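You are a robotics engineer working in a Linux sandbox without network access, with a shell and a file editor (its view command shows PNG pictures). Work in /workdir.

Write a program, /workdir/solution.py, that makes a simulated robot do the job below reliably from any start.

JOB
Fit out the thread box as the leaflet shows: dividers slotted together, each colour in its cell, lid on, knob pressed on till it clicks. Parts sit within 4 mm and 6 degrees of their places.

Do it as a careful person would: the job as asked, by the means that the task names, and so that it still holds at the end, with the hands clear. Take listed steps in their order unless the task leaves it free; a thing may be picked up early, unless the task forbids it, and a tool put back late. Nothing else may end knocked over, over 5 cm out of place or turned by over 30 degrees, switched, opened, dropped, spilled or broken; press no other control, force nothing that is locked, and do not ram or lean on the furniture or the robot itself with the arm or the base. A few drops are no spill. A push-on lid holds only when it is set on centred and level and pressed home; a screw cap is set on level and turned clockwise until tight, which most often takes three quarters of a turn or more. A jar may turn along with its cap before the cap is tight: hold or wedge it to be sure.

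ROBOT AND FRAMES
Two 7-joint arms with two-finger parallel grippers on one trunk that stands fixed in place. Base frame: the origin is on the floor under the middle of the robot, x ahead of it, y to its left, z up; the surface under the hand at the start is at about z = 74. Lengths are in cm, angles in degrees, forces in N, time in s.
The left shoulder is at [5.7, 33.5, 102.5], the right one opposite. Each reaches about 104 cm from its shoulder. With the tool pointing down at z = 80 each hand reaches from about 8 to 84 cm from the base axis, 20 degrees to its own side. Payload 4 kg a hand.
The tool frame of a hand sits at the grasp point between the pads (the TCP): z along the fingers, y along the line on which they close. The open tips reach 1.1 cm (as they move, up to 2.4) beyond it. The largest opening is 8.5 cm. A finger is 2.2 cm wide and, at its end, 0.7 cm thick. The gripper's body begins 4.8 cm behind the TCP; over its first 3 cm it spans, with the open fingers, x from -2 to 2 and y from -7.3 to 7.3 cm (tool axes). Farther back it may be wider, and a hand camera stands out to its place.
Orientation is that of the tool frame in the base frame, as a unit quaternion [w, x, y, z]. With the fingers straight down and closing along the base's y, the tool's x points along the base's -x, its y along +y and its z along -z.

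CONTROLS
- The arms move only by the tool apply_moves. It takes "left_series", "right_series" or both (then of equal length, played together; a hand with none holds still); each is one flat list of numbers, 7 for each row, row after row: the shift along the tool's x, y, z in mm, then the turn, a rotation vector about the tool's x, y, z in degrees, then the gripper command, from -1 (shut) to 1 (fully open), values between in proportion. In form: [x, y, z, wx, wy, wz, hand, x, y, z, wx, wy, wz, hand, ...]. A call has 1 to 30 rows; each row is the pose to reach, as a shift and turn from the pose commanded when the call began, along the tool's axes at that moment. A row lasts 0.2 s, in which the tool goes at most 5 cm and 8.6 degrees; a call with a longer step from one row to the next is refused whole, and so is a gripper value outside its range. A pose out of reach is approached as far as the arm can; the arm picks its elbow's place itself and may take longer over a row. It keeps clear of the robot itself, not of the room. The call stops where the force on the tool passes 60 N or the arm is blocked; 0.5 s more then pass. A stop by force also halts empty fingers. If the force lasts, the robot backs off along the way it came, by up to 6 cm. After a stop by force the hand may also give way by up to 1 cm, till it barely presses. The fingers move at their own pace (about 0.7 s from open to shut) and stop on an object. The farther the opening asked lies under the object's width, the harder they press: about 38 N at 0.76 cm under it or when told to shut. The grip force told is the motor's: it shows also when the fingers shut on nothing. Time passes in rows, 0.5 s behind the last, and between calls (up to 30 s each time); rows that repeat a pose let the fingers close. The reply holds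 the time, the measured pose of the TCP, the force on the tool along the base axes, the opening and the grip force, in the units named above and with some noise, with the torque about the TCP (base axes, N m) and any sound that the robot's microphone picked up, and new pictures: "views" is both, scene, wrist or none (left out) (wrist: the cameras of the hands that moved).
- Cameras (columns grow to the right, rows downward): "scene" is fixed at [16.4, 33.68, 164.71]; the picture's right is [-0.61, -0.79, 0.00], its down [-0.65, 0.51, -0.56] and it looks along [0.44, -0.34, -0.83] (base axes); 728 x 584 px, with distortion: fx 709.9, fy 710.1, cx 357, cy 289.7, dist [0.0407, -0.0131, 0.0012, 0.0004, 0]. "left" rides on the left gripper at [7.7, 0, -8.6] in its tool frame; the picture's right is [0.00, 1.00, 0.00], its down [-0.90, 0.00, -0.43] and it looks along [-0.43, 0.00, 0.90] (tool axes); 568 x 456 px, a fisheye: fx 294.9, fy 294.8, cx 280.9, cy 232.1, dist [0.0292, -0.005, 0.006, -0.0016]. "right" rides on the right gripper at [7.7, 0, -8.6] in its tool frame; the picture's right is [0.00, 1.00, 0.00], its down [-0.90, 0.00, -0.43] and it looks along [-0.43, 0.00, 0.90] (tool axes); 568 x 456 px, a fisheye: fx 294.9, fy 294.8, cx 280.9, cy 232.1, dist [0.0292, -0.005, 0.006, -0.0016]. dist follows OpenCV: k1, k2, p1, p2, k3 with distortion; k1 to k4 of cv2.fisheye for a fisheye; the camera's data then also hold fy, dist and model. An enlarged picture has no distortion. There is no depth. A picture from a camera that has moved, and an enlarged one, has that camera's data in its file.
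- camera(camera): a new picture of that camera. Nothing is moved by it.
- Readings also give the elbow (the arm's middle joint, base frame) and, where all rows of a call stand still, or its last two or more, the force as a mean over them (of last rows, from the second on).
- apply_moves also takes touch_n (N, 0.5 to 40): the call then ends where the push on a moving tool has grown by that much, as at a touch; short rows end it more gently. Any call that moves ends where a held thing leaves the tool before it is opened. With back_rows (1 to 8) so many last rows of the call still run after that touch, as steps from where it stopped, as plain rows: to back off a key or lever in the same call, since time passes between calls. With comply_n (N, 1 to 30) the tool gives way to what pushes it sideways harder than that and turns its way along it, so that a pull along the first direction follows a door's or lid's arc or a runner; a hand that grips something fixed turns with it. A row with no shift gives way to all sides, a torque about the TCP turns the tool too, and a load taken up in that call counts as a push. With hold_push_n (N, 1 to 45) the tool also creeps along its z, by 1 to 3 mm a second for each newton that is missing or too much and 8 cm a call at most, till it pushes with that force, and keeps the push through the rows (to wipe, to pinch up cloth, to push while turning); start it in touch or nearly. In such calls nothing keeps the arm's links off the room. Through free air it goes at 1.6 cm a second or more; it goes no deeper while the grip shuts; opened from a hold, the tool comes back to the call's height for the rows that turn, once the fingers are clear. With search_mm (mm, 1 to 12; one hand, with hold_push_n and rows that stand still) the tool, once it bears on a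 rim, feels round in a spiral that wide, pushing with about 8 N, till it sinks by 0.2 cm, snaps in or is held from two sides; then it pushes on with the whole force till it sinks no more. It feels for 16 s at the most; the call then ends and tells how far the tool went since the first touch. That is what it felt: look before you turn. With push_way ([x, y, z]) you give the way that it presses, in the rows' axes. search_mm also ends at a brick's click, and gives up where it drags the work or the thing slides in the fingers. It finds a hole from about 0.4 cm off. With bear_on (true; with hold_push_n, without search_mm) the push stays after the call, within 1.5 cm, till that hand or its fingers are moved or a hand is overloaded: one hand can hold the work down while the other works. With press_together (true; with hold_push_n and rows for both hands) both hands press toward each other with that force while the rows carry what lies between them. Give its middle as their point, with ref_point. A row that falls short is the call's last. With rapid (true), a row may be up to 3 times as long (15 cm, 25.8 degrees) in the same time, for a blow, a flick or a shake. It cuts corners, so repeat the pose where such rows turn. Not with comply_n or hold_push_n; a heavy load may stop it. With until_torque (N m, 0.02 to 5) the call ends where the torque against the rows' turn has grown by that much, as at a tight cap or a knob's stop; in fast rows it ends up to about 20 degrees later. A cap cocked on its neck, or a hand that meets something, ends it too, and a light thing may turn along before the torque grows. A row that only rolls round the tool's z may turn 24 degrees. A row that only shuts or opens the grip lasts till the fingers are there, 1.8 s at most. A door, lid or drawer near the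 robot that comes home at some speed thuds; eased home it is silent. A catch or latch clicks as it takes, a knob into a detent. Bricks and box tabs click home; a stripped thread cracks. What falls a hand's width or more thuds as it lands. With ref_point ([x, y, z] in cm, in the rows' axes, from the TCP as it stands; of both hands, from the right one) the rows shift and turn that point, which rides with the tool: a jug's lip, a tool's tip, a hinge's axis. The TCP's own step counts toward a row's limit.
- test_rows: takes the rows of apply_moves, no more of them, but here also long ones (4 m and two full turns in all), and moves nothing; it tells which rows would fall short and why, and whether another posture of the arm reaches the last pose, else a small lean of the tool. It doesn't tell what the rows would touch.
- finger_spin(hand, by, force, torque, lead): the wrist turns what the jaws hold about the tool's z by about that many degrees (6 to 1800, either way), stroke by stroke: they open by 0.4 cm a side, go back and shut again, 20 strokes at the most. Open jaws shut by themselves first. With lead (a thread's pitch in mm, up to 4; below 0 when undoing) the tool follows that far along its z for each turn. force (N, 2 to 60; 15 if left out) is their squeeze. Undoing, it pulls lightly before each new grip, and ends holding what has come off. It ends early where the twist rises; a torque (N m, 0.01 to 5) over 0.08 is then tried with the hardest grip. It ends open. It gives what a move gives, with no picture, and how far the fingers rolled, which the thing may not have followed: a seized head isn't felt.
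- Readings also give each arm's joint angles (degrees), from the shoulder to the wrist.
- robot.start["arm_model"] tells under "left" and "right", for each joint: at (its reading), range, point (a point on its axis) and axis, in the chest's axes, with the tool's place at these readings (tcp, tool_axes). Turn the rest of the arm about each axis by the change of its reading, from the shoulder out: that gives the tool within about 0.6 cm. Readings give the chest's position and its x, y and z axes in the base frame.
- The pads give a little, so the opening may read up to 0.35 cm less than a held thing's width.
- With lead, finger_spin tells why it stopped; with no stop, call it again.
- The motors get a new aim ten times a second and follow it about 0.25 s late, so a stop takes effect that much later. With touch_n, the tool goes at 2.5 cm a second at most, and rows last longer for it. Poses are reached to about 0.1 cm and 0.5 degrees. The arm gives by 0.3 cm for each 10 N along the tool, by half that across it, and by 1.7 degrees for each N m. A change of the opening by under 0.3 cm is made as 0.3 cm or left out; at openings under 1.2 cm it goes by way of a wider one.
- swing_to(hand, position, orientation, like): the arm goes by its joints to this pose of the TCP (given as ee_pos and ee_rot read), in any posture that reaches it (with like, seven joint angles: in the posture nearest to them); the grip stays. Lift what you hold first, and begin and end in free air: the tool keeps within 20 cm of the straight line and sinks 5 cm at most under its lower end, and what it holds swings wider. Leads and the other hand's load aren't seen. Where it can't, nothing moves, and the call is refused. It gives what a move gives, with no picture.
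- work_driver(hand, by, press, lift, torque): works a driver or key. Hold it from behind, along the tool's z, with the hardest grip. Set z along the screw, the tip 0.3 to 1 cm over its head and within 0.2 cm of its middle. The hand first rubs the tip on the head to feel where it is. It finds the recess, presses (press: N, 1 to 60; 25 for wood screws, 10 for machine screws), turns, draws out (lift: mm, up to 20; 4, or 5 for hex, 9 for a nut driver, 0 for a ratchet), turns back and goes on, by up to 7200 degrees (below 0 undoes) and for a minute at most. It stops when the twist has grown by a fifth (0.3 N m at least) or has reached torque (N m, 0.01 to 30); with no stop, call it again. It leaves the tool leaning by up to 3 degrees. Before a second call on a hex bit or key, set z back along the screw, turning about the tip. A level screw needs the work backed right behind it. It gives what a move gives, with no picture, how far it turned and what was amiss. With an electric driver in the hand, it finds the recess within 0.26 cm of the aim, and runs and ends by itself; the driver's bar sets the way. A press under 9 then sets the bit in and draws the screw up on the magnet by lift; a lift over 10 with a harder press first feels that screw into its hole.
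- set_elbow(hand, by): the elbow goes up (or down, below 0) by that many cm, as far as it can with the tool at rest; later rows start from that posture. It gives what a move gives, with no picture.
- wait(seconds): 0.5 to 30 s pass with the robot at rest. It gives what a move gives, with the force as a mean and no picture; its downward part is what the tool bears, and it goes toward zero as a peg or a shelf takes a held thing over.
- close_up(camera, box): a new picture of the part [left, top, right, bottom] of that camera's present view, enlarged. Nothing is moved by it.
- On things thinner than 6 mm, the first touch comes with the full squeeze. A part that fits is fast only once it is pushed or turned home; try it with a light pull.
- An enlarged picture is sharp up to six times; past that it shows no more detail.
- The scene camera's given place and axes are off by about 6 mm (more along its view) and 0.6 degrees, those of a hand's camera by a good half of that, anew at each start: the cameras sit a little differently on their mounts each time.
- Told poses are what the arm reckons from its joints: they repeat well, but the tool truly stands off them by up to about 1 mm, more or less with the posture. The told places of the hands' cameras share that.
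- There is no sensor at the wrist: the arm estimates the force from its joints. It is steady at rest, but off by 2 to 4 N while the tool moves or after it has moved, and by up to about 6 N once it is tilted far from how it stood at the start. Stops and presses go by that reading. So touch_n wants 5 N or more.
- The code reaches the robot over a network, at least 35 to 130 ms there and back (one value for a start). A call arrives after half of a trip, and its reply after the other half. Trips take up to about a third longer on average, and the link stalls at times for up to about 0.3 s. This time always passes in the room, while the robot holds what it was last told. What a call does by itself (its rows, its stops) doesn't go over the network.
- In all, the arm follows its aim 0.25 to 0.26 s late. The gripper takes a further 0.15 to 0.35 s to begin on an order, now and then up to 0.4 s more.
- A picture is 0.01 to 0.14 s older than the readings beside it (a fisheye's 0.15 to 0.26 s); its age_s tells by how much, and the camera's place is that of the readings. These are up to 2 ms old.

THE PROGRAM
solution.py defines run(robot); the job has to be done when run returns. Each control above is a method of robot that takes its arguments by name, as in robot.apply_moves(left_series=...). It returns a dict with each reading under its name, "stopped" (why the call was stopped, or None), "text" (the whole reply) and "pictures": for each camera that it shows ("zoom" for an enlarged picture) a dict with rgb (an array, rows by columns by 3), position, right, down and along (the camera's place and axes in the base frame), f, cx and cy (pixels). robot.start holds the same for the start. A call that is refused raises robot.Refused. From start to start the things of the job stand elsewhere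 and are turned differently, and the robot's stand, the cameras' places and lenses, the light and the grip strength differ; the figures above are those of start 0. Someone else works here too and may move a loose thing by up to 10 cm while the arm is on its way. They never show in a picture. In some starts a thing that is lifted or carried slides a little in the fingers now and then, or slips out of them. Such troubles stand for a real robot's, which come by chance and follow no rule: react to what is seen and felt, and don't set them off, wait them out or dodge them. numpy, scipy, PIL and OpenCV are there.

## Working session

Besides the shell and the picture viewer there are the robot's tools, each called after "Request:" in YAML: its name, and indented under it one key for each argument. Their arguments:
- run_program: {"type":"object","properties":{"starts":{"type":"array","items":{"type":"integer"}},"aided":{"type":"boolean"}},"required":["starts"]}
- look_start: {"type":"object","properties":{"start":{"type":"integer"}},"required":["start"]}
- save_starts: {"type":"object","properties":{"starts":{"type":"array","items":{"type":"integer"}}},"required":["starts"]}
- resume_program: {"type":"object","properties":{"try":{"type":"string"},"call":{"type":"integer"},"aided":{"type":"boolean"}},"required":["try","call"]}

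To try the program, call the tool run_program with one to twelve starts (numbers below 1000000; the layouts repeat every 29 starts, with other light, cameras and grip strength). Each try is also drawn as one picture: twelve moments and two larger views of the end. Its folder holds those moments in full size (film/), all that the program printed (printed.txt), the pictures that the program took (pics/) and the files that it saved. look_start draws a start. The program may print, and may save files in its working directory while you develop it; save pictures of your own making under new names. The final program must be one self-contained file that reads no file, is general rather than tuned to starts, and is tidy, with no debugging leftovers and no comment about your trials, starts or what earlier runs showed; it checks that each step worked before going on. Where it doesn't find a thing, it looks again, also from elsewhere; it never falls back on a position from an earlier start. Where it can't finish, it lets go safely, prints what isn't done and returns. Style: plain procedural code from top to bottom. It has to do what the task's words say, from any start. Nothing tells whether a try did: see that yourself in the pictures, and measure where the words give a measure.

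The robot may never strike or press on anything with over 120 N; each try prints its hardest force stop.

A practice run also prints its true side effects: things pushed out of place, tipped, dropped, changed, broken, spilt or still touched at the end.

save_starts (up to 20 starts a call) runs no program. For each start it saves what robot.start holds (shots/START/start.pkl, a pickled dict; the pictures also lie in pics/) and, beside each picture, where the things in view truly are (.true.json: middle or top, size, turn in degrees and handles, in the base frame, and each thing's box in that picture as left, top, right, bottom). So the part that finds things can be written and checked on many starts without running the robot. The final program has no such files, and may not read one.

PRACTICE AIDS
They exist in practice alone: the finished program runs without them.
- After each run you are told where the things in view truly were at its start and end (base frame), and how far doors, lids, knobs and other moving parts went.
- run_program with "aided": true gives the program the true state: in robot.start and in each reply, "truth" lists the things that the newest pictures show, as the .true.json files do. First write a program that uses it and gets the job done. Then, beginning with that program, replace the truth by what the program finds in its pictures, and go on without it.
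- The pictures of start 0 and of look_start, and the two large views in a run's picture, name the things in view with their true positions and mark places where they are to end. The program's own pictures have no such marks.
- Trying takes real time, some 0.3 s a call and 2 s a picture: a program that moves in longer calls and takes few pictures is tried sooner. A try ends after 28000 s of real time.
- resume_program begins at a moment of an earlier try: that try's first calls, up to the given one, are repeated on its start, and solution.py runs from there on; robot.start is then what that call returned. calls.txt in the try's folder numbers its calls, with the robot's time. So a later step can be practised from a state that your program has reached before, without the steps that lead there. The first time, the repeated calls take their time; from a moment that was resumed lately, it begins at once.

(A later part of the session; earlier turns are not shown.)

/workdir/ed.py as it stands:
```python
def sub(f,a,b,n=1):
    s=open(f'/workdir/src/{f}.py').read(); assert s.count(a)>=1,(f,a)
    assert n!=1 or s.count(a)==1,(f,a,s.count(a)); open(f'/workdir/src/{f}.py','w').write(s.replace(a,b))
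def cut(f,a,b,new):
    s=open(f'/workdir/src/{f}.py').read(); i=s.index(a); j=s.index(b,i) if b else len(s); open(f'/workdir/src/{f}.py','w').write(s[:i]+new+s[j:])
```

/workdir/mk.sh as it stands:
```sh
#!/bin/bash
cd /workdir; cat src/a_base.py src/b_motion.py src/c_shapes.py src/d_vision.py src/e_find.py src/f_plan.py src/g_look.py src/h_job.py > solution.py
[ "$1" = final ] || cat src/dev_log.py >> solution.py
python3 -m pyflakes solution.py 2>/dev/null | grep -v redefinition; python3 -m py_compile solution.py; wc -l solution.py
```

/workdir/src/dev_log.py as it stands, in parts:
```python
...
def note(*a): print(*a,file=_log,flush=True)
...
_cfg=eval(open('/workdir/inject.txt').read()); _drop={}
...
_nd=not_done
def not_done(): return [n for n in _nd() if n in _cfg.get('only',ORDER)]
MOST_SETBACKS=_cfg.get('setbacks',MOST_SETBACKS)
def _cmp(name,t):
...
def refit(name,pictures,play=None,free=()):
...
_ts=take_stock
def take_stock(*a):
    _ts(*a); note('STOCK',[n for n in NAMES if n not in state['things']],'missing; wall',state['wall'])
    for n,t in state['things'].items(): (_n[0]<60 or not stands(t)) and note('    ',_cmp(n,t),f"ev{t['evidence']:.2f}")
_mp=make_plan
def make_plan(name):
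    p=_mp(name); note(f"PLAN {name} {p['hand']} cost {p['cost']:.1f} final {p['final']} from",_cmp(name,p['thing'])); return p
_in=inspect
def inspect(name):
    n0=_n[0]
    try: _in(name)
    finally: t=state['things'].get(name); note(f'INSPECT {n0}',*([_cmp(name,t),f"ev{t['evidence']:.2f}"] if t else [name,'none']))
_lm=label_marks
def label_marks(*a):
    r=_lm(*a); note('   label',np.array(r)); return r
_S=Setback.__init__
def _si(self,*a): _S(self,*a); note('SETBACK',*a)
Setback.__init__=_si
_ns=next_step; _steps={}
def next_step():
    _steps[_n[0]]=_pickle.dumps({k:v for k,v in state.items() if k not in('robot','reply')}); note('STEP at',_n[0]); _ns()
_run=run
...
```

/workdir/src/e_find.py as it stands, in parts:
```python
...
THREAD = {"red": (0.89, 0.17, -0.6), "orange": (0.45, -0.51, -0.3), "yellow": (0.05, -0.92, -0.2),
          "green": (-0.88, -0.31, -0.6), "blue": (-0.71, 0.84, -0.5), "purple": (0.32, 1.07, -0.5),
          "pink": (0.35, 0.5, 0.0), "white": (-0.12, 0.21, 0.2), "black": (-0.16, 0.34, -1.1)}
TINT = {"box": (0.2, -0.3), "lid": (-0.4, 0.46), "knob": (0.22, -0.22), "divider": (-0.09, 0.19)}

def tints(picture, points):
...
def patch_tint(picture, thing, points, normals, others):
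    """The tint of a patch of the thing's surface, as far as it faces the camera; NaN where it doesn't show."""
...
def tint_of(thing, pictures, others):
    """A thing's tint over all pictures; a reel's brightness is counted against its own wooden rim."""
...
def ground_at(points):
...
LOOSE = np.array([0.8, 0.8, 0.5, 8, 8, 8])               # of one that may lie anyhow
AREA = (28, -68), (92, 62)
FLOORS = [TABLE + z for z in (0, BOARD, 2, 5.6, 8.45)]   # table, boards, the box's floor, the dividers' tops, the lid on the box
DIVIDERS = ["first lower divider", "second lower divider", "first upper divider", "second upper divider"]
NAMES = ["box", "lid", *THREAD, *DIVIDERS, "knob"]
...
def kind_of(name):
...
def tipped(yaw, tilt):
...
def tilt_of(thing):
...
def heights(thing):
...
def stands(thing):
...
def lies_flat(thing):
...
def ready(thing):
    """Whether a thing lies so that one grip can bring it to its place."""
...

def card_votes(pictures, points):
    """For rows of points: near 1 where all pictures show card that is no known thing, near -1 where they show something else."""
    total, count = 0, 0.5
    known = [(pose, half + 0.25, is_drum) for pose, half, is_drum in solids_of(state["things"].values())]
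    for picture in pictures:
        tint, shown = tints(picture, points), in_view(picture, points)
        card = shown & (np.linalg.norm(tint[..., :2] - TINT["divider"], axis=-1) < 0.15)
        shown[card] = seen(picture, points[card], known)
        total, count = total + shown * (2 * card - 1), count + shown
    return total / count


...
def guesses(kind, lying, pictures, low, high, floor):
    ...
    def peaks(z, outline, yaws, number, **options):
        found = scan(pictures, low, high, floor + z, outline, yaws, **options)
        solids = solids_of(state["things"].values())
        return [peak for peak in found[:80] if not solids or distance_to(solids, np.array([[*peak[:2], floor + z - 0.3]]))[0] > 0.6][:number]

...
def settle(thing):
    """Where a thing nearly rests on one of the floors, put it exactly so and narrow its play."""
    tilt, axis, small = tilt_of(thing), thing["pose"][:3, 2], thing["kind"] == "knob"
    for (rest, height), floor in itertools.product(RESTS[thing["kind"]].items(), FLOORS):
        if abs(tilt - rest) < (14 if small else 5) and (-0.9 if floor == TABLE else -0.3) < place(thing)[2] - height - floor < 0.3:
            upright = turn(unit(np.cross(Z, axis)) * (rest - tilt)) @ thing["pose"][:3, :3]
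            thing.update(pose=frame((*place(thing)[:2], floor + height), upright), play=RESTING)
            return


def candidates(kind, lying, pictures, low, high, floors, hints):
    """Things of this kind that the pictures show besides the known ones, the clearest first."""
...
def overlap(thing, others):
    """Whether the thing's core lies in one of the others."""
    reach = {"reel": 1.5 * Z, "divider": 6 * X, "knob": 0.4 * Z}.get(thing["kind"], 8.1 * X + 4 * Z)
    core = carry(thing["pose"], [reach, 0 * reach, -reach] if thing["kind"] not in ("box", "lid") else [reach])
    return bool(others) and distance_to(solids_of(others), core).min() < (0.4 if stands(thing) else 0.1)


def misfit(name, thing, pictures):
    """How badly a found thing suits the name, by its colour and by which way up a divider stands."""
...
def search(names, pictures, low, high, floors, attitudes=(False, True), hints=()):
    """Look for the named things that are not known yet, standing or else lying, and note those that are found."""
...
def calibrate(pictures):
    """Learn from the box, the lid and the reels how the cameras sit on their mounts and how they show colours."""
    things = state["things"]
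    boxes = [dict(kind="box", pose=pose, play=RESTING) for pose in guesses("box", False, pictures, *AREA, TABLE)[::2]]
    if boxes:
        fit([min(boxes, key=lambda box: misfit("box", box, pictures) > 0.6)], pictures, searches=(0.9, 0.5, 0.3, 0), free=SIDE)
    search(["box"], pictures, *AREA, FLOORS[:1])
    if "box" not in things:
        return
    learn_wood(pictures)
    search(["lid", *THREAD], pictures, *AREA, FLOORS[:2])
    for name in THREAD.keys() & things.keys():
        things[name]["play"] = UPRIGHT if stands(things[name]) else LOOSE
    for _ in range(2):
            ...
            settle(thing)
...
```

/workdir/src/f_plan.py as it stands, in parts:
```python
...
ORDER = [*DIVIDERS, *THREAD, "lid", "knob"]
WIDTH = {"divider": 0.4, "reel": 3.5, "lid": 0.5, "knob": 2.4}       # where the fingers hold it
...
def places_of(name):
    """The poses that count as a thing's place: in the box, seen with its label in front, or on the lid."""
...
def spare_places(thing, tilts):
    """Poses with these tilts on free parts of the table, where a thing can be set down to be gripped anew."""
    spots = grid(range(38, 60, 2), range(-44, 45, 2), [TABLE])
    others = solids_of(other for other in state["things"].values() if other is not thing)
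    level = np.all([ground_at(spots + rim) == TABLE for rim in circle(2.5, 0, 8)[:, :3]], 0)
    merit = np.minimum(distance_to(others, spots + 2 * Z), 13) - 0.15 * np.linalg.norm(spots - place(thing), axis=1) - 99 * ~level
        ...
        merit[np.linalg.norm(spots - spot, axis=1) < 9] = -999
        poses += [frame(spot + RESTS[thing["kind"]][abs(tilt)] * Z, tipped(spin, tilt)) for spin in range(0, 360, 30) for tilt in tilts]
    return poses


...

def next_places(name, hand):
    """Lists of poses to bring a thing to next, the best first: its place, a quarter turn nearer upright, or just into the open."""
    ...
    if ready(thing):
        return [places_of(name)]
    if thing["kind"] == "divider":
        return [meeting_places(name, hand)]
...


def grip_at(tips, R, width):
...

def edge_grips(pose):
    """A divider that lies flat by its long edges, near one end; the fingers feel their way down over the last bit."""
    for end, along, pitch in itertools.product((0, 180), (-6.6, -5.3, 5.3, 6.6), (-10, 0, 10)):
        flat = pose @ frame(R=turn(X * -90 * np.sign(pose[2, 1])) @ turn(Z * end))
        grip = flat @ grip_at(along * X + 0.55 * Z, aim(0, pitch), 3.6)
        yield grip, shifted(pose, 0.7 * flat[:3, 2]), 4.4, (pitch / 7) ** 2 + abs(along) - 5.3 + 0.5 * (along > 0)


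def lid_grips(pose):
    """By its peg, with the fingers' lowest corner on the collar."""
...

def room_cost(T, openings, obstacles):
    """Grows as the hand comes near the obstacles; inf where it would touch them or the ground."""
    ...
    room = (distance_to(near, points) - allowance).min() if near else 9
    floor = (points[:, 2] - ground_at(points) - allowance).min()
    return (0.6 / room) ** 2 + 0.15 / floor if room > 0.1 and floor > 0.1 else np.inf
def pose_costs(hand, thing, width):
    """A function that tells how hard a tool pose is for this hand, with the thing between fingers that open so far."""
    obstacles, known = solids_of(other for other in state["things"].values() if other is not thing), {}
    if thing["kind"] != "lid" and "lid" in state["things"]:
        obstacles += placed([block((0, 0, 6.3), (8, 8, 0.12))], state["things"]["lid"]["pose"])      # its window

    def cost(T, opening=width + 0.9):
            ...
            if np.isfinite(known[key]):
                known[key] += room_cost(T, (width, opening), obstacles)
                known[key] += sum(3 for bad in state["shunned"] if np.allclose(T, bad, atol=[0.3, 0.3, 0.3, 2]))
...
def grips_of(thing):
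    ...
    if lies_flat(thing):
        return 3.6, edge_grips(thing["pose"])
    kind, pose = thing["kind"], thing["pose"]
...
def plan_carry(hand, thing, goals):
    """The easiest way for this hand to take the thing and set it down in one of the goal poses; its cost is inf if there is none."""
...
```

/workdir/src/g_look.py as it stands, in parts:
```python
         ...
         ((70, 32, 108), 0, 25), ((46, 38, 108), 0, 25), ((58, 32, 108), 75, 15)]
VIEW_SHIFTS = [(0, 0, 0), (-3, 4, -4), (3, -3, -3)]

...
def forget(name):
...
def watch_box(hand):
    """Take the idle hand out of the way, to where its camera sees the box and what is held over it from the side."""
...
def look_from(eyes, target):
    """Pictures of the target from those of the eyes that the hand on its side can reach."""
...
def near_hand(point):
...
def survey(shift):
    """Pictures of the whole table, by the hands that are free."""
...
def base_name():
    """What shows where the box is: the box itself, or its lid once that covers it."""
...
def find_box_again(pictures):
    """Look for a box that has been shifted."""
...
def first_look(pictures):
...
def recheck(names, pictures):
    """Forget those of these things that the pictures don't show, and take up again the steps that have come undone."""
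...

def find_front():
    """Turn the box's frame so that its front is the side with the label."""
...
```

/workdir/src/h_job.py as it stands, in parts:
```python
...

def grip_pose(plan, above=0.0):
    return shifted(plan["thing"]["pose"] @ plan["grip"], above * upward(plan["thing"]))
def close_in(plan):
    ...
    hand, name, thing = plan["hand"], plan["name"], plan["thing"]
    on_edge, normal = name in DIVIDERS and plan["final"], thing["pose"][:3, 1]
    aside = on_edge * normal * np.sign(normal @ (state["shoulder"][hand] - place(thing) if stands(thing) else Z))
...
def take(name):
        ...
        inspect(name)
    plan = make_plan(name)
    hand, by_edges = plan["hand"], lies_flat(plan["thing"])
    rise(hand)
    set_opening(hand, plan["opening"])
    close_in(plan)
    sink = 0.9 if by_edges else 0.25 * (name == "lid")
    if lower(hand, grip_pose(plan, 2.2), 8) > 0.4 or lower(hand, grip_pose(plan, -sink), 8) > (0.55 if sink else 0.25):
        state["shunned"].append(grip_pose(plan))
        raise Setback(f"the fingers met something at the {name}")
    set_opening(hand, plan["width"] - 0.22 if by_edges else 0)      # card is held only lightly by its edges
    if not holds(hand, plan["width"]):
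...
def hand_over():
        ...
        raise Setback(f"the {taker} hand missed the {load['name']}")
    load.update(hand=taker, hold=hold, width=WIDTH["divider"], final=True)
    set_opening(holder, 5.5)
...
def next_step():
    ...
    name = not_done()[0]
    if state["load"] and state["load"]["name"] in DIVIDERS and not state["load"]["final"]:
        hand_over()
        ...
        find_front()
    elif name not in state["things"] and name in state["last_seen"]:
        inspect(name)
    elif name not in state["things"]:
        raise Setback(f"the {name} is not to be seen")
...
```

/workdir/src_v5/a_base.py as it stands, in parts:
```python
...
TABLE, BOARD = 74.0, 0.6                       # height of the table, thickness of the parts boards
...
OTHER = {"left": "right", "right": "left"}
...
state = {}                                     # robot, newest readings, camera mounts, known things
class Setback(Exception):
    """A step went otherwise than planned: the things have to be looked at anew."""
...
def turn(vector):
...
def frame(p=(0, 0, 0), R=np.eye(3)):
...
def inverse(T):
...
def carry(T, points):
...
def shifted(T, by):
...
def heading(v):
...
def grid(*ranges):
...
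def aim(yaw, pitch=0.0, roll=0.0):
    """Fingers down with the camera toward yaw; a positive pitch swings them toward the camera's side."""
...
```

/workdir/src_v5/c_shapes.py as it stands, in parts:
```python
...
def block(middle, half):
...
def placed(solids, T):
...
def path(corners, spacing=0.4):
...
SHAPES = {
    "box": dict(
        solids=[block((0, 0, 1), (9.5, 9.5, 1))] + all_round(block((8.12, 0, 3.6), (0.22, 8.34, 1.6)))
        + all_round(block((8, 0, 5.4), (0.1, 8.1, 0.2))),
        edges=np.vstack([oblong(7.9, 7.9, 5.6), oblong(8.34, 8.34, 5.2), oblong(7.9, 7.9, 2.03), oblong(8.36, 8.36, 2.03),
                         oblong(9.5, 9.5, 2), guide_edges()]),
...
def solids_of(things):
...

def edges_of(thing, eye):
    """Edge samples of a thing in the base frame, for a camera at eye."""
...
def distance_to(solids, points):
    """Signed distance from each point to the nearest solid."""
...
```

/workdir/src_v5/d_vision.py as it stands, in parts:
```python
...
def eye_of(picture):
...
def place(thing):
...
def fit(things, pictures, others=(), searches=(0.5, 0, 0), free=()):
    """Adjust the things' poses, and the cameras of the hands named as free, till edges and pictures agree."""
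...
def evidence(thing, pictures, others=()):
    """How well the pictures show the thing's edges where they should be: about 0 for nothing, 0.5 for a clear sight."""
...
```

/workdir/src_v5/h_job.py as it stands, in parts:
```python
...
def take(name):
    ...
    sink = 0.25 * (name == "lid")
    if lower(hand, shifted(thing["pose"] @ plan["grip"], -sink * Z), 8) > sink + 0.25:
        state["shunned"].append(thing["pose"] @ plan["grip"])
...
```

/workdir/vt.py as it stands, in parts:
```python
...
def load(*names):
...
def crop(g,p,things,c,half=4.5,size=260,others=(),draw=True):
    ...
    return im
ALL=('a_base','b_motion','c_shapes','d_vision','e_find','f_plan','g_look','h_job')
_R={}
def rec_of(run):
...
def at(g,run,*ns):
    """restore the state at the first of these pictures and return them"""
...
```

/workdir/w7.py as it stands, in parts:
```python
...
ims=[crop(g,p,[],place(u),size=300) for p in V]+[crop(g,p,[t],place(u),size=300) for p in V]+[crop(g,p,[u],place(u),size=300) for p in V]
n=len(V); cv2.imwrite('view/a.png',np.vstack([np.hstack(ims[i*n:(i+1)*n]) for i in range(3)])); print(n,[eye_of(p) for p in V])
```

```bash
cd /workdir; export OMP_NUM_THREADS=1; cat > w10.py <<'E'
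from vt import *
g=load(*ALL); globals().update(g); np.set_printoptions(precision=2,suppress=True,linewidth=200)
for run,n0,lying in [('021_start149',246,False),('020_start23',69,False),('020_start23',69,True),('021_start150',160,True)]:
    R=rec_of(run); ns=[r['n'] for r in R['rec'] if r['n']>n0][:12]
    if '150' in run: ns=[r['n'] for r in R['rec'] if r['n']<=191][-12:]
    P=at(g,run,*ns); t0=time.time(); miss=[n for n in NAMES if n not in state['things']]
    C=candidates('divider',lying,P,*AREA,[74.,74.6],()); print(run,miss,time.time()-t0); last=None
    plate=grid([-7,-6,-5,-4,-1,0,1,4,5,6,7],[0],[-1.3,0,1.3]); k=0
    for c in C:
        key=(place(c).round(0).tolist(),round(tilt_of(c)/20))
        if key==last: continue
        last=key; k+=1
        if k<7: print(place(c),round(heading(c['pose'][:3,0])),round(tilt_of(c)),'ev',round(c['evidence'],2),'mis',round(misfit(miss[0],c,P),2),overlap(c,list(state['things'].values())),'votes',card_votes(P,carry(c['pose'],plate)[None]).mean().round(2))
E
python3 w10.py
```

```text
021_start149 ['second upper divider'] 11.007177829742432
[71.99  7.56 75.8 ] -100 180 ev 0.29 mis 37.98 True votes -0.89
[76.04 38.21 76.41] -90 180 ev 0.28 mis 0.48 False votes -0.42
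[76.05 38.21 76.4 ] 90 0 ev 0.27 mis 1.48 False votes -0.41
[68.39 39.87 76.4 ] 90 0 ev 0.27 mis 2.57 False votes -0.78
[71.94  7.85 75.8 ] 80 0 ev 0.25 mis 38.98 True votes -0.9
[65.6  -7.56 76.41] -172 180 ev 0.25 mis 0.28 False votes -0.23
020_start23 ['second lower divider'] 11.127403974533081
[ 76.09 -35.83  76.4 ] -95 180 ev 0.39 mis 38.98 False votes -0.88
[70.61 -7.4  75.8 ] -89 180 ev 0.38 mis 38.98 True votes -0.82
[ 76.13 -37.32  76.4 ] -93 180 ev 0.36 mis 38.98 False votes -0.88
[ 76.35 -37.61  75.8 ] -93 180 ev 0.35 mis 38.98 False votes -0.88
[ 76.09 -35.87  76.4 ] 85 0 ev 0.35 mis 37.98 False votes -0.88
[ 76.36 -37.49  75.8 ] 87 0 ev 0.32 mis 37.98 False votes -0.88
020_start23 ['second lower divider'] 25.436702966690063
[72.65 23.24 76.41] 90 180 ev 0.36 mis 1.05 True votes -0.48
[69.99 -7.59 77.5 ] -91 174 ev 0.34 mis 1.26 True votes -0.6
[76.21 23.18 76.4 ] 88 172 ev 0.31 mis 1.05 True votes -0.35
[ 67.21 -16.    76.02] -179 157 ev 0.31 mis 2.15 True votes -0.93
[76.61 -7.6  75.94] -89 166 ev 0.3 mis 38.98 True votes -0.89
[76.14 23.21 76.51] 88 8 ev 0.29 mis 0.08 True votes -0.23
021_start150 ['second upper divider'] 31.61186933517456
[69.71 15.77 75.13] 123 89 ev 0.54 mis 0.18 False votes 0.8
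[69.7  15.77 75.17] 123 90 ev 0.54 mis 0.18 False votes 0.8
[69.71 15.76 75.16] 123 90 ev 0.4 mis 0.18 False votes 0.79
```

```bash
cd /workdir; export OMP_NUM_THREADS=1; cat > w11.py <<'E'
from vt import *
g=load(*ALL); globals().update(g); np.set_printoptions(precision=2,suppress=True,linewidth=200)
rows=[]
for run,n0,pose in [('021_start149',246,frame((76.1,38.25,76.4),tipped(90,180))),('020_start23',69,frame((68.5,23.2,76.4),tipped(90,0)@turn(X*-13)))]:
    R=rec_of(run); ns=[r['n'] for r in R['rec'] if r['n']>n0][:12]
    P=at(g,run,*ns); t=dict(kind='divider',pose=pose,play=LOOSE); K=list(state['things'].values())
    if '23' in run:
        for l in (-13,13):
            u=dict(t,pose=frame((68.5,23.2,76.4),tipped(90,0)@turn(X*l))); fit([u],P,K); print(l,place(u),tilt_of(u),evidence(u,P,K))
    faces = grid([-7, -6, -5, -4, -1, 0, 1, 4, 5, 6, 7], [0.2, -0.2], [-1.3, 0, 1.3])
    for p in P[:6]: print(eye_of(p),round(evidence(t,[p],K),2),patch_tint(p,t,faces,np.sign(faces*Y),K),np.median(tints(p,carry(pose,faces)),0))
    rows.append(np.hstack([crop(g,p,[],place(t),half=11,size=260) for p in P[:6]]))
cv2.imwrite('view/a.png',np.vstack(rows))
E
python3 w11.py
```

```text
[ 56.83  16.18 103.92] 0.34 [-0.01  0.03 -0.55] [-0.01  0.02 -0.48]
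[ 38.71  13.85 101.9 ] 0.0 [nan nan nan] [ 0.14 -0.15 -0.29]
[ 60.89  12.01 103.74] 0.25 [-0.01  0.03 -0.38] [-0.    0.02 -0.42]
[ 66.86  35.83 103.98] 0.1 [nan nan nan] [ 0.06 -0.05 -1.  ]
[ 42.77  41.74 103.82] 0.0 [nan nan nan] [-0.01  0.01  0.02]
[ 55.12  35.74 103.92] 0.33 [-0.01  0.06 -0.54] [-0.02  0.06 -0.51]
-13 [68.47 23.21 76.7 ] 13.971531462811425 0.34153736582501326
13 [68.62 23.13 76.3 ] 8.207583460603956 0.1937600116325272
[ 56.58  15.97 104.14] 0.29 [nan nan nan] [-0.    0.06 -1.47]
[ 38.88  13.61 102.08] 0.0 [nan nan nan] [ 0.17 -0.16 -0.35]
[ 60.93  11.61 104.08] 0.0 [nan nan nan] [ 0.06 -0.02 -0.73]
[ 66.89  35.71 104.14] 0.28 [nan nan nan] [ 0.04  0.02 -1.2 ]
[ 42.91  41.52 104.04] 0.22 [nan nan nan] [ 0.02  0.06 -0.52]
[ 55.34  35.8  104.2 ] 0.27 [nan nan nan] [-0.01  0.06 -1.31]
```

View /workdir/view/a.png

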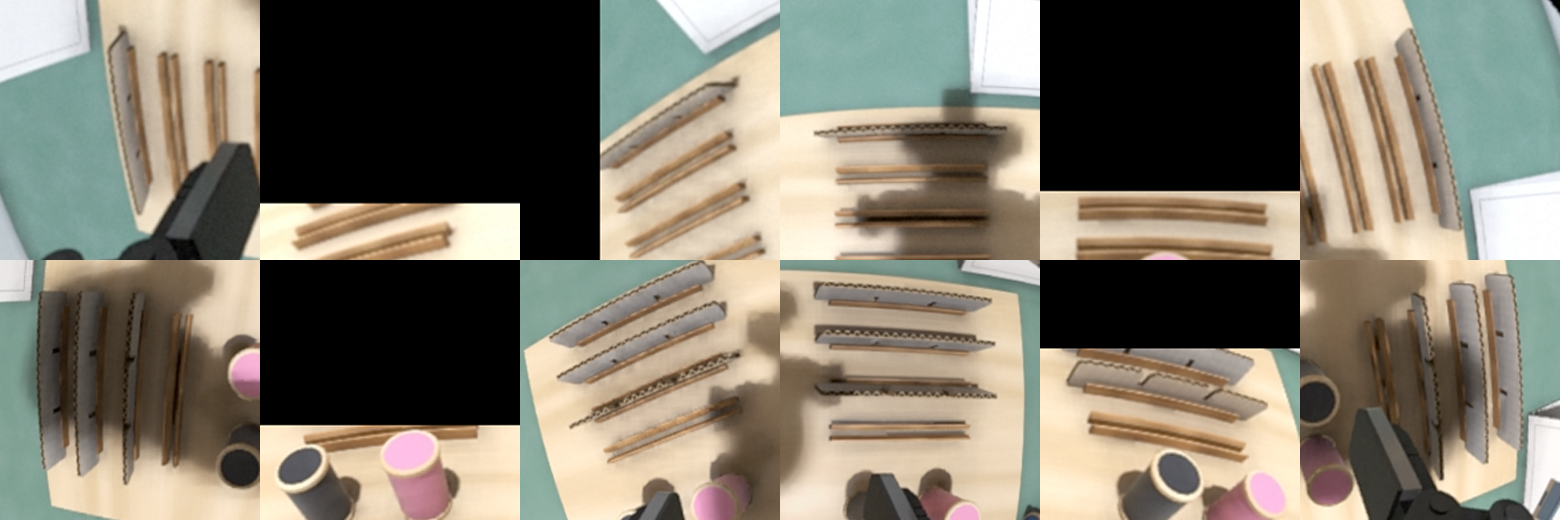

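```bash
cd /workdir; export OMP_NUM_THREADS=1; cat > /tmp/e.py <<'E'
import sys; sys.path.insert(0,'/workdir')
from ed import *
sub('c_shapes','''def edges_of(''','''def bulk_of(things):
    """Their solids, with what lies under the lid's window."""
    things = list(things)
    return solids_of(things) + [solid for thing in things if thing["kind"] == "lid"
                                for solid in placed([block((0, 0, 3.2), (8.6, 8.6, 3.2))], thing["pose"])]


def edges_of(''')
sub('e_find','[0.2, -0.2], [-1.3, 0, 1.3])','[0.2, -0.2], [-0.3, 0.3])')
sub('e_find','''FLOORS = [TABLE + z for z in (0, BOARD, 2, 5.6, 8.45)]   # table, boards, the box's floor, the dividers' tops, the lid on the box
''','''GROUNDS = [TABLE, TABLE + BOARD]
TOPS = {"box": (2, 5.6), "lid": (6.45,)}                 # what things may rest on: the box's floor, its walls, the lid's window
''')
sub('e_find','''def card_votes(''','''def floors_at(point, margin=0.0):
    """The heights at which things may rest within a margin round this point."""
    near = [thing for name, thing in state["things"].items()
            if name in TOPS and abs(carry(inverse(thing["pose"]), point)[:2]).max() < 9.5 + margin]
    return GROUNDS + [place(thing)[2] + top for thing in near for top in TOPS[thing["kind"]]]


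def card_votes(''')
sub('e_find','''        solids = solids_of(state["things"].values())
        return [peak''','''        solids = bulk_of(state["things"].values())
        return [peak''')
sub('e_find','.items(), FLOORS):','.items(), floors_at(place(thing))):')
sub('e_find','''    reach = {"reel": 1.5 * Z, "divider": 6 * X, "knob": 0.4 * Z}.get(thing["kind"], 8.1 * X + 4 * Z)
    core = carry(thing["pose"], [reach, 0 * reach, -reach] if thing["kind"] not in ("box", "lid") else [reach])
    return bool(others) and distance_to(solids_of(others), core).min() < (0.4 if stands(thing) else 0.1)''',
'''    cores = {"reel": np.outer((-1.5, 0, 1.5), Z), "divider": np.outer((-6, 0, 6), X), "knob": [0.3 * Z]}
    core = carry(thing["pose"], cores.get(thing["kind"], [(8.1, 0, 4)]))
    return bool(others) and distance_to(bulk_of(others), core).min() < (0.4 if stands(thing) else 0.1)''')
sub('e_find','*AREA, FLOORS[:1])','*AREA, GROUNDS)')
sub('e_find','*AREA, FLOORS[:2])','*AREA, GROUNDS)')
# planning
sub('f_plan','''    others = solids_of(other for other in state["things"].values() if other is not thing)
    level''','''    others = bulk_of(other for other in state["things"].values() if other is not thing)
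    level''')
sub('f_plan','''for tilt in tilts]
    return poses
''','''for tilt in tilts]
    return [pose for pose in poses if (ground_at(carry(pose, SHAPES[thing["kind"]]["edges"][:, :3])) == TABLE).all()] or poses
''')
sub('f_plan','''def next_places(name, hand):''','''def next_places(name, hand, aside):''')
sub('f_plan','''        return [places_of(name)]
''','''        return [spare_places(thing, [180 * (tilt_of(thing) > 90)]) if aside else places_of(name)]
''')
cut('f_plan','def edge_grips','def lid_grips','''def edge_grips(pose):
    """A divider that lies flat by its long edges, near one end."""
    for end, along, pitch, roll in itertools.product((0, 180), (-7.4, -6.4, -5.3, 5.3, 6.4, 7.4), (-10, 0, 10), range(-21, 22, 7)):
        level = pose @ frame(R=turn(X * -90 * np.sign(pose[2, 1])) @ turn(Z * end) @ turn(X * roll))
        grip = level @ grip_at((along, 0, -0.031 * abs(roll)), aim(0, pitch), 3.6)
        yield grip, shifted(pose, 0.25 * Z), 4.4, (pitch / 7) ** 2 + (roll / 10) ** 2 + abs(along) - 5.3 + 0.5 * (along > 0)


''')
sub('f_plan','def room_cost(T, openings, obstacles):','def room_cost(T, openings, obstacles, highest_ground):')
sub('f_plan','floor = (points[:, 2] - ground_at(points) - allowance).min()','floor = (points[:, 2] - np.minimum(ground_at(points), highest_ground) - allowance).min()')
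sub('f_plan','''    obstacles, known = solids_of(other for other in state["things"].values() if other is not thing), {}
    if thing["kind"] != "lid" and "lid" in state["things"]:
        obstacles += placed([block((0, 0, 6.3), (8, 8, 0.12))], state["things"]["lid"]["pose"])      # its window
''','''    obstacles, known = bulk_of(other for other in state["things"].values() if other is not thing), {}
    highest_ground = heights(thing).min() if lies_flat(thing) else np.inf
''')
sub('f_plan','room_cost(T, (width, opening), obstacles)','room_cost(T, (width, opening), obstacles, highest_ground)')
sub('f_plan','        return 3.6, edge_grips','        return 3.55, edge_grips')
# looking
sub('g_look','*AREA, FLOORS[:2])\n    map_ground','*AREA, GROUNDS)\n    map_ground')
cut('g_look','def take_stock','def find_front','''def look_round(spot, shift=(0, 0, 0)):
    """Pictures of the table round a spot, from all sides."""
    middle = np.append(spot[:2], TABLE + 2)
    return look_from([np.minimum(middle + eye + shift, (80, np.inf, np.inf)) for eye in ROUND_VIEWS], middle)


def take_stock(shift):
    """Survey the table: check the things that are known and look for the others, first where they were last."""
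    things, pictures, base = state["things"], survey(shift), base_name()
    if "box" not in things:
        return first_look(pictures)
    if not refit(base, pictures):
        find_box_again(pictures)
    if state["load"]:
        return
    recheck([name for name in ORDER if name in things and (name not in state["done"] or (name in THREAD and base == "box"))], pictures)
    for name, spot in state["last_seen"].items():
        near = name not in things and look_round(spot, shift)
        if near:
            search([name], near, spot[:2] - 14, spot[:2] + 14, floors_at(spot, 14))
    for middle in [place(things[name]) for name in TOPS if name in things]:
        search(NAMES, pictures, middle[:2] - 12, middle[:2] + 12, floors_at(middle)[2:])
    search(NAMES, pictures, *AREA, GROUNDS)


''')
sub('g_look','''VIEW_SHIFTS =''','''ROUND_VIEWS = [(-19, 0, 24), (-5, 13, 25), (10, 6, 25), (10, -6, 25), (-5, -13, 25)]      # a camera's places round a spot
VIEW_SHIFTS =''')
cut('g_look','def inspect',None,'''def inspect(name):
    """Make out how a small or tumbled thing lies, from close by on several sides."""
    things = state["things"]
    pose, middle = things[name]["pose"], place(things[name])
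    eyes = [middle + turn(Z * bearing) @ (8, 0, 21) for bearing in (60, 180, 300)]
    pictures = look_from(eyes, middle) if kind_of(name) in ("reel", "knob") else look_round(middle)
    if len(pictures) > 1:
        del things[name]
        floors = [floor for floor in floors_at(middle, 3) if -0.5 < middle[2] - floor < 4]
        search([name], pictures, middle[:2] - 5, middle[:2] + 5, floors, [True], [pose])
    if name not in things:
        raise Setback(f"the {name} is no longer where it was")
''')
# job
cut('h_job','def make_plan','def grip_pose','''def make_plan(name, aside=False):
    """How to carry the thing on, or just aside; None if neither hand can."""
    thing = state["things"][name]
    hand = near_hand(place(thing))
    for hand in (hand, OTHER[hand]):
        watch_box(OTHER[hand])
        plans = []
        for goals in next_places(name, hand, aside):
            plans.append(plan_carry(hand, thing, goals))
            if plans[-1]["cost"] < 6:
                break
        plan = min(plans, key=lambda plan: plan["cost"])
        if np.isfinite(plan["cost"]):
            return dict(plan, name=name, final=ready(thing) and not aside, by_edges=lies_flat(thing))
    return None


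def plan_to_make_room(name):
    """How to carry aside a loose thing that is in the way of this one."""
    things = state["things"]
    outline = carry(things[name]["pose"], SHAPES[kind_of(name)]["edges"][:, :3])
    loose = [other for other in not_done() if other in things and other not in (name, "lid") and not lies_flat(things[other])]
    for distance, other in sorted((distance_to(solids_of([things[other]]), outline).min(), other) for other in loose):
        plan = distance < 5 and make_plan(other, aside=True)
        if plan:
            return plan
    forget(name)
    raise Setback(f"no hand can get at the {name}")


''')
sub('h_job','name in DIVIDERS and plan["final"], thing','name in DIVIDERS and not plan["by_edges"], thing')
sub('h_job','''    plan = make_plan(name)
    hand, by_edges = plan["hand"], lies_flat(plan["thing"])
''','''    plan = make_plan(name) or plan_to_make_room(name)
    hand, name, by_edges = plan["hand"], plan["name"], plan["by_edges"]
''')
sub('h_job','''    sink = 0.9 if by_edges else 0.25 * (name == "lid")
''','''    sink = 0.3 * (by_edges or name == "lid")
''')
sub('h_job','(0.55 if sink else 0.25)','sink + 0.25')
sub('h_job','plan["width"] - 0.22 if','plan["width"] - 0.25 if')
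sub('h_job','''state["load"]["name"] in DIVIDERS and not state["load"]["final"]:''','''state["load"]["by_edges"]:''')
sub('h_job','width=WIDTH["divider"], final=True)','width=WIDTH["divider"], final=True, by_edges=False)')
sub('h_job','''    elif name not in state["things"] and name in state["last_seen"]:
        inspect(name)
''','')
sub('dev_log','''def make_plan(name):
    p=_mp(name); note(f"PLAN {name} {p['hand']} cost {p['cost']:.1f} final {p['final']} from",_cmp(name,p['thing'])); return p''','''def make_plan(name,aside=False):
    p=_mp(name,aside); note(f"PLAN {name} {p['hand']} cost {p['cost']:.1f} final {p['final']} from",_cmp(name,p['thing'])) if p else note('PLAN none',name); return p''')
sub('dev_log','''def not_done(): return [n for n in _nd() if n in _cfg.get('only',ORDER)]''','''def not_done(): return _nd() if any(n in _cfg.get('only',ORDER) for n in _nd()) else []''')
E
python3 /tmp/e.py; grep -n FLOORS src/*.py; ./mk.sh; cat > w12.py <<'E'
from vt import *
g=load(*ALL); globals().update(g); np.set_printoptions(precision=2,suppress=True,linewidth=200)
for run in sorted(glob.glob('runs/02[01]_*')):
    run=run[5:]; R=rec_of(run); P=at(g,run,*[r['n'] for r in R['rec']][:6]); state.update(pickle.loads(R['rec'][12]['state'])); T=state['things']
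    for p in P: p['camera']=p['told']@state['mount'][p['hand']]
    print(run,*[f"{T[n]['tint'][:2]}>{tint_of(T[n],P,T.values())[:2]}" for n in DIVIDERS]); import vt; vt._R.clear()
E
python3 w12.py
```

```text
1819 solution.py
020_start10 [-0.07  0.16]>[-0.08  0.18] [-0.09  0.17]>[-0.1  0.2] [-0.09  0.18]>[-0.11  0.2 ] [-0.02  0.11]>[-0.11  0.21]
020_start13 [-0.07  0.15]>[-0.08  0.16] [-0.09  0.18]>[-0.09  0.18] [-0.1   0.18]>[-0.1   0.19] [-0.01  0.09]>[-0.11  0.2 ]
020_start14 [-0.07  0.15]>[-0.08  0.16] [-0.06  0.14]>[-0.09  0.16] [-0.01  0.09]>[-0.1   0.19] [-0.1   0.16]>[-0.11  0.2 ]
020_start2 [-0.08  0.17]>[-0.08  0.18] [-0.1  0.2]>[-0.11  0.22] [-0.1  0.2]>[-0.11  0.22] [-0.1   0.21]>[-0.11  0.23]
020_start20 [-0.06  0.18]>[-0.07  0.19] [-0.05  0.17]>[-0.1   0.22] [-0.1   0.21]>[-0.11  0.24] [-0.1   0.22]>[-0.1   0.23]
020_start21 [-0.04  0.13]>[-0.07  0.18] [-0.07  0.16]>[-0.1   0.21] [-0.09  0.19]>[-0.11  0.21] [-0.09  0.2 ]>[-0.11  0.22]
020_start23 [-0.06  0.17]>[-0.07  0.18] [-0.08  0.19]>[-0.09  0.2 ] [-0.06  0.14]>[-0.09  0.2 ] [-0.07  0.15]>[-0.1   0.21]
020_start27 [-0.06  0.17]>[-0.07  0.18] [-0.09  0.2 ]>[-0.09  0.21] [-0.06  0.17]>[-0.09  0.21] [-0.06  0.15]>[-0.11  0.22]
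020_start3 [-0.06  0.16]>[-0.07  0.17] [-0.08  0.18]>[-0.1  0.2] [-0.09  0.2 ]>[-0.11  0.21] [-0.09  0.19]>[-0.11  0.21]
020_start36 [-0.06  0.14]>[-0.07  0.16] [-0.06  0.16]>[-0.09  0.17] [0.01 0.07]>[-0.11  0.18] [-0.09  0.17]>[-0.11  0.2 ]
020_start6 [-0.08  0.16]>[-0.09  0.17] [-0.1   0.18]>[-0.11  0.2 ] [-0.07  0.13]>[-0.11  0.19] [-0.06  0.13]>[-0.12  0.2 ]
020_start9 [-0.08  0.16]>[-0.09  0.17] [-0.11  0.19]>[-0.11  0.2 ] [-0.1   0.19]>[-0.11  0.2 ] [-0.11  0.2 ]>[-0.11  0.21]
021_start149 [-0.07  0.15]>[-0.08  0.17] [-0.1   0.19]>[-0.11  0.2 ] [-0.1  0.2]>[-0.12  0.21] [-0.03  0.11]>[-0.11  0.21]
021_start150 [-0.07  0.17]>[-0.07  0.18] [-0.09  0.2 ]>[-0.1   0.21] [-0.08  0.18]>[-0.09  0.21] [-0.07  0.17]>[-0.11  0.23]
021_start153 [-0.07  0.17]>[-0.08  0.18] [-0.07  0.17]>[-0.09  0.21] [-0.09  0.2 ]>[-0.11  0.22] [-0.1   0.21]>[-0.11  0.22]
021_start157 [-0.06  0.17]>[-0.07  0.18] [-0.05  0.14]>[-0.08  0.2 ] [-0.04  0.14]>[-0.1   0.22] [-0.09  0.21]>[-0.1   0.23]
021_start160 [-0.07  0.17]>[-0.08  0.18] [-0.09  0.2 ]>[-0.1   0.21] [-0.09  0.19]>[-0.11  0.21] [-0.1   0.19]>[-0.11  0.23]
021_start162 [-0.07  0.16]>[-0.08  0.17] [-0.01  0.09]>[-0.1  0.2] [-0.09  0.2 ]>[-0.1   0.21] [-0.1  0.2]>[-0.11  0.22]
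```

```bash
cd /workdir; sed -i 's/"divider": (-0.09, 0.19)}/"divider": (-0.1, 0.2)}/' src/e_find.py; ./mk.sh; echo "dict(drop=DIVIDERS,rows=(7,16),only=DIVIDERS,setbacks=7,p=.6)" > inject.txt
cat > sm.sh <<'E'
#!/bin/bash
for r in runs/$1_start*; do echo == $r; grep -E '^(INJECT|INSPECT|PLAN|SETBACK|Traceback|[A-Za-z]*Error|END|     [a-z].* err)' $r/trace.txt | sed -n '/INJECT\|slipped\|Error\|END/,$p' | grep -v '^PLAN.*final True.* t\(0.0\|180.0\) ' | awk '/^INJECT/{i=1;print;next} /slipped/&&i{i=0;next} {print}' | sed -E 's/ divider//g; s/; wall.*//; s/ from [a-z ]*/ /; s/ +/ /g' | cut -c1-150 | awk '!s[substr($0,1,24)]++ || /INJECT|SETB|PLAN/' | head -${2:-20}; done
E
chmod +x sm.sh
```

```text
1819 solution.py
```

Request:
run_program:
  starts: [150,157,160,162]
  aided: true

```text
start 150: the program ran to its end; ended at 923 s after 359 calls; force stops 0; side effects: none; picture: runs/022_start150/film.png
truly, at the start (base frame, cm): thread box middle [64.2, -1.6, 76.8], turned -92.0 degrees; slotted divider middle [64.9, 28.2, 76.4], turned -90.0 degrees; slotted divider middle [68.7, 28.2, 76.4], turned -90.0 degrees; slotted divider middle [72.5, 28.2, 76.4], turned -90.0 degrees; slotted divider middle [76.3, 28.2, 76.4], turned -90.0 degrees; red reel middle [51.6, 31.3, 77.5], turned 86.0 degrees; orange reel middle [56.6, 38.6, 77.5], turned 65.0 degrees; yellow reel middle [42.9, 38.6, 75.7], turned 85.0 degrees; green reel middle [51.1, -47.0, 75.7], turned -1.0 degrees; blue reel middle [53.4, 15.9, 77.5], turned -140.0 degrees; purple reel middle [54.8, -28.3, 77.5], turned 98.0 degrees; pink reel middle [54.2, 25.3, 77.5], turned -159.0 degrees; white reel middle [47.8, 23.6, 77.5], turned -13.0 degrees; black reel middle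 [58.3, 31.5, 77.5], turned -90.0 degrees; window lid middle [72.3, -33.4, 78.2], turned 79.0 degrees; lid knob middle [50.0, -26.9, 75.7], turned -117.0 degrees
truly, at the end (base frame, cm): thread box middle [63.7, -1.0, 76.8], turned -91.0 degrees; slotted divider middle [66.4, -1.2, 77.8], turned -91.0 degrees; slotted divider middle [61.0, -1.1, 77.8], turned -91.0 degrees; slotted divider middle [63.6, -3.8, 77.8], turned 179.0 degrees; slotted divider middle [63.8, 1.6, 77.8], turned -2.0 degrees; red reel middle [51.7, 31.3, 77.5], turned 86.0 degrees; orange reel middle [56.7, 38.6, 77.5], turned 65.0 degrees; yellow reel middle [42.9, 38.6, 75.7], turned 85.0 degrees; green reel middle [51.1, -47.0, 75.7], turned -1.0 degrees; blue reel middle [53.4, 15.9, 77.5], turned -140.0 degrees; purple reel middle [54.8, -28.3, 77.5], turned 98.0 degrees; pink reel middle [54.3, 25.3, 77.5], turned -159.0 degrees; white reel middle [47.9, 23.6, 77.5], turned -13.0 degrees; black reel middle [58.4, 31.5, 77.5], turned -90.0 degrees; window lid middle [72.3, -33.4, 78.2], turned 79.0 degrees; lid knob middle [50.0, -26.9, 75.7], turned -117.0 degrees
Setback: the first upper divider slipped out of the fingers.
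Setback: the second upper divider slipped out of the fingers.
Setback: no hand can get at the second upper divider.
Setback: the second upper divider is not to be seen.
The thread box is fitted out.

start 157: the program ran to its end; ended at 981 s after 397 calls; force stops 0; side effects: none; picture: runs/022_start157/film.png
truly, at the start (base frame, cm): thread box middle [64.7, -7.5, 76.8], turned -91.0 degrees; slotted divider middle [69.9, 23.2, 76.4], turned -90.0 degrees; slotted divider middle [73.7, 23.2, 76.4], turned -90.0 degrees; slotted divider middle [77.5, 23.2, 76.4], turned -90.0 degrees; slotted divider middle [81.3, 23.2, 76.4], turned -90.0 degrees; red reel middle [54.4, 27.8, 77.5], turned -8.0 degrees; orange reel middle [63.3, 33.2, 77.5], turned -90.0 degrees; yellow reel middle [55.0, 33.9, 77.5], turned 138.0 degrees; green reel middle [59.7, -34.6, 77.5], turned 175.0 degrees; blue reel middle [64.9, 17.9, 77.5], turned -112.0 degrees; purple reel middle [54.3, -23.7, 77.5], turned 165.0 degrees; pink reel middle [64.2, 6.0, 76.9], turned 20.0 degrees; white reel middle [52.9, 12.3, 77.5], turned 75.0 degrees; black reel middle [55.3, 21.6, 77.5], turned 106.0 degrees; window lid middle [73.1, -34.1, 78.2], turned -90.0 degrees; lid knob middle [49.0, -49.6, 75.1], turned 161.0 degrees
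truly, at the end (base frame, cm): thread box middle [64.2, -7.0, 76.8], turned -91.0 degrees; slotted divider middle [66.9, -7.1, 77.8], turned -91.0 degrees; slotted divider middle [61.5, -7.0, 77.8], turned -91.0 degrees; slotted divider middle [64.1, -9.8, 77.8], turned -1.0 degrees; slotted divider middle [64.3, -4.3, 77.8], turned -1.0 degrees; red reel middle [54.4, 27.8, 77.5], turned -8.0 degrees; orange reel middle [63.3, 33.2, 77.5], turned -90.0 degrees; yellow reel middle [55.1, 33.9, 77.5], turned 138.0 degrees; green reel middle [59.7, -34.6, 77.5], turned 175.0 degrees; blue reel middle [64.9, 17.9, 77.5], turned -112.0 degrees; purple reel middle [54.3, -23.7, 77.5], turned 165.0 degrees; pink reel middle [64.2, 6.0, 76.9], turned 20.0 degrees; white reel middle [52.9, 12.3, 77.5], turned 75.0 degrees; black reel middle [55.3, 21.6, 77.5], turned 105.0 degrees; window lid middle [73.1, -34.1, 78.2], turned -90.0 degrees; lid knob middle [49.0, -49.6, 75.1], turned 161.0 degrees
Setback: the first lower divider slipped out of the fingers.
Setback: the first upper divider slipped out of the fingers.
Setback: the first upper divider slipped out of the fingers.
Setback: the second upper divider slipped out of the fingers.
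The thread box is fitted out.

start 160: the program ran to its end; ended at 911 s after 397 calls; force stops 0; side effects: none; picture: runs/022_start160/film.png
truly, at the start (base frame, cm): thread box middle [64.7, -0.2, 76.8], turned -8.0 degrees; slotted divider middle [64.9, 28.2, 76.4], turned -90.0 degrees; slotted divider middle [68.7, 28.2, 76.4], turned -90.0 degrees; slotted divider middle [72.5, 28.2, 76.4], turned -90.0 degrees; slotted divider middle [76.3, 28.2, 76.4], turned -90.0 degrees; red reel middle [47.9, 30.9, 77.5], turned 72.0 degrees; orange reel middle [59.5, 17.4, 77.5], turned 4.0 degrees; yellow reel middle [59.6, 39.6, 77.5], turned -34.0 degrees; green reel middle [50.3, -28.4, 77.5], turned 132.0 degrees; blue reel middle [53.2, 15.0, 77.5], turned 58.0 degrees; purple reel middle [53.2, -19.8, 77.5], turned 38.0 degrees; pink reel middle [58.3, 24.9, 77.5], turned -90.0 degrees; white reel middle [50.8, 24.9, 77.5], turned -90.0 degrees; black reel middle [58.3, 31.6, 77.5], turned -90.0 degrees; window lid middle [73.7, -33.5, 78.2], turned -76.0 degrees; lid knob middle [49.8, -37.1, 75.7], turned 96.0 degrees
truly, at the end (base frame, cm): thread box middle [64.0, -0.5, 76.8], turned -6.0 degrees; slotted divider middle [64.2, 2.2, 77.8], turned 174.0 degrees; slotted divider middle [63.6, -3.2, 77.8], turned -6.0 degrees; slotted divider middle [66.6, -0.8, 77.8], turned -97.0 degrees; slotted divider middle [61.3, -0.2, 77.8], turned -96.0 degrees; red reel middle [47.9, 30.9, 77.5], turned 72.0 degrees; orange reel middle [55.6, 21.1, 77.5], turned -2.0 degrees; yellow reel middle [59.6, 39.6, 77.5], turned -34.0 degrees; green reel middle [50.3, -28.4, 77.5], turned 132.0 degrees; blue reel middle [53.1, 15.0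, 77.5], turned 58.0 degrees; purple reel middle [53.2, -19.8, 77.5], turned 38.0 degrees; pink reel middle [58.3, 24.9, 77.5], turned -90.0 degrees; white reel middle [50.8, 24.9, 77.5], turned -90.0 degrees; black reel middle [58.3, 31.6, 77.5], turned -90.0 degrees; window lid middle [73.7, -33.5, 78.2], turned -76.0 degrees; lid knob middle [49.8, -37.1, 75.7], turned 96.0 degrees
Setback: the first lower divider slipped out of the fingers.
Setback: the second lower divider slipped out of the fingers.
Setback: the second upper divider slipped out of the fingers.
Setback: the second upper divider does not go down into its place.
The thread box is fitted out.

start 162: the program ran to its end; ended at 675 s after 282 calls; force stops 0; side effects: none; picture: runs/022_start162/film.png
truly, at the start (base frame, cm): thread box middle [68.2, 8.0, 76.8], turned -176.0 degrees; slotted divider middle [73.9, 35.8, 76.4], turned -92.0 degrees; slotted divider middle [77.7, 35.7, 76.4], turned -92.0 degrees; slotted divider middle [81.5, 35.5, 76.4], turned -92.0 degrees; slotted divider middle [85.3, 35.4, 76.4], turned -92.0 degrees; red reel middle [57.0, 39.3, 77.5], turned -57.0 degrees; orange reel middle [67.6, 46.0, 77.5], turned -92.0 degrees; yellow reel middle [61.1, 48.1, 77.5], turned 93.0 degrees; green reel middle [61.4, -25.0, 77.5], turned 173.0 degrees; blue reel middle [64.2, 32.3, 77.5], turned -109.0 degrees; purple reel middle [65.6, -17.9, 77.5], turned -76.0 degrees; pink reel middle [60.7, 25.5, 77.5], turned -74.0 degrees; white reel middle [58.0, 33.1, 77.5], turned -122.0 degrees; black reel middle [67.4, 39.4, 77.5], turned -92.0 degrees; window lid middle [80.9, -23.1, 78.2], turned -15.0 degrees; lid knob middle [55.9, -31.6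, 75.1], turned -33.0 degrees
truly, at the end (base frame, cm): thread box middle [68.2, 8.0, 76.8], turned -176.0 degrees; slotted divider middle [71.0, 18.0, 78.8], turned -56.0 degrees; slotted divider middle [77.4, 35.7, 76.4], turned -92.0 degrees; slotted divider middle [81.2, 35.6, 76.4], turned -92.0 degrees; slotted divider middle [85.0, 35.4, 76.4], turned -92.0 degrees; red reel middle [56.7, 39.4, 77.5], turned -57.0 degrees; orange reel middle [67.4, 46.1, 77.5], turned -92.0 degrees; yellow reel middle [60.9, 48.2, 77.5], turned 93.0 degrees; green reel middle [61.4, -25.0, 77.5], turned 173.0 degrees; blue reel middle [64.0, 32.3, 77.5], turned -109.0 degrees; purple reel middle [65.6, -17.9, 77.5], turned -76.0 degrees; pink reel middle [60.4, 25.6, 77.5], turned -74.0 degrees; white reel middle [57.7, 33.2, 77.5], turned -122.0 degrees; black reel middle [67.2, 39.5, 77.5], turned -92.0 degrees; window lid middle [80.9, -23.1, 78.2], turned -15.0 degrees; lid knob middle [55.9, -31.6, 75.1], turned -33.0 degrees
Setback: the first lower divider slipped out of the fingers.
Setback: the right arm can't get where it should.
Setback: the right arm can't get where it should.
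Setback: the right arm can't get where it should.
Setback: the right arm can't get where it should.
Setback: the right arm can't get where it should.
Setback: the right arm can't get where it should.
Setback: the right arm can't get where it should.
Not done: first lower divider, second lower divider, first upper divider, second upper divider, red, orange, yellow, green, blue, purple, pink, white, black, lid, knob.
```

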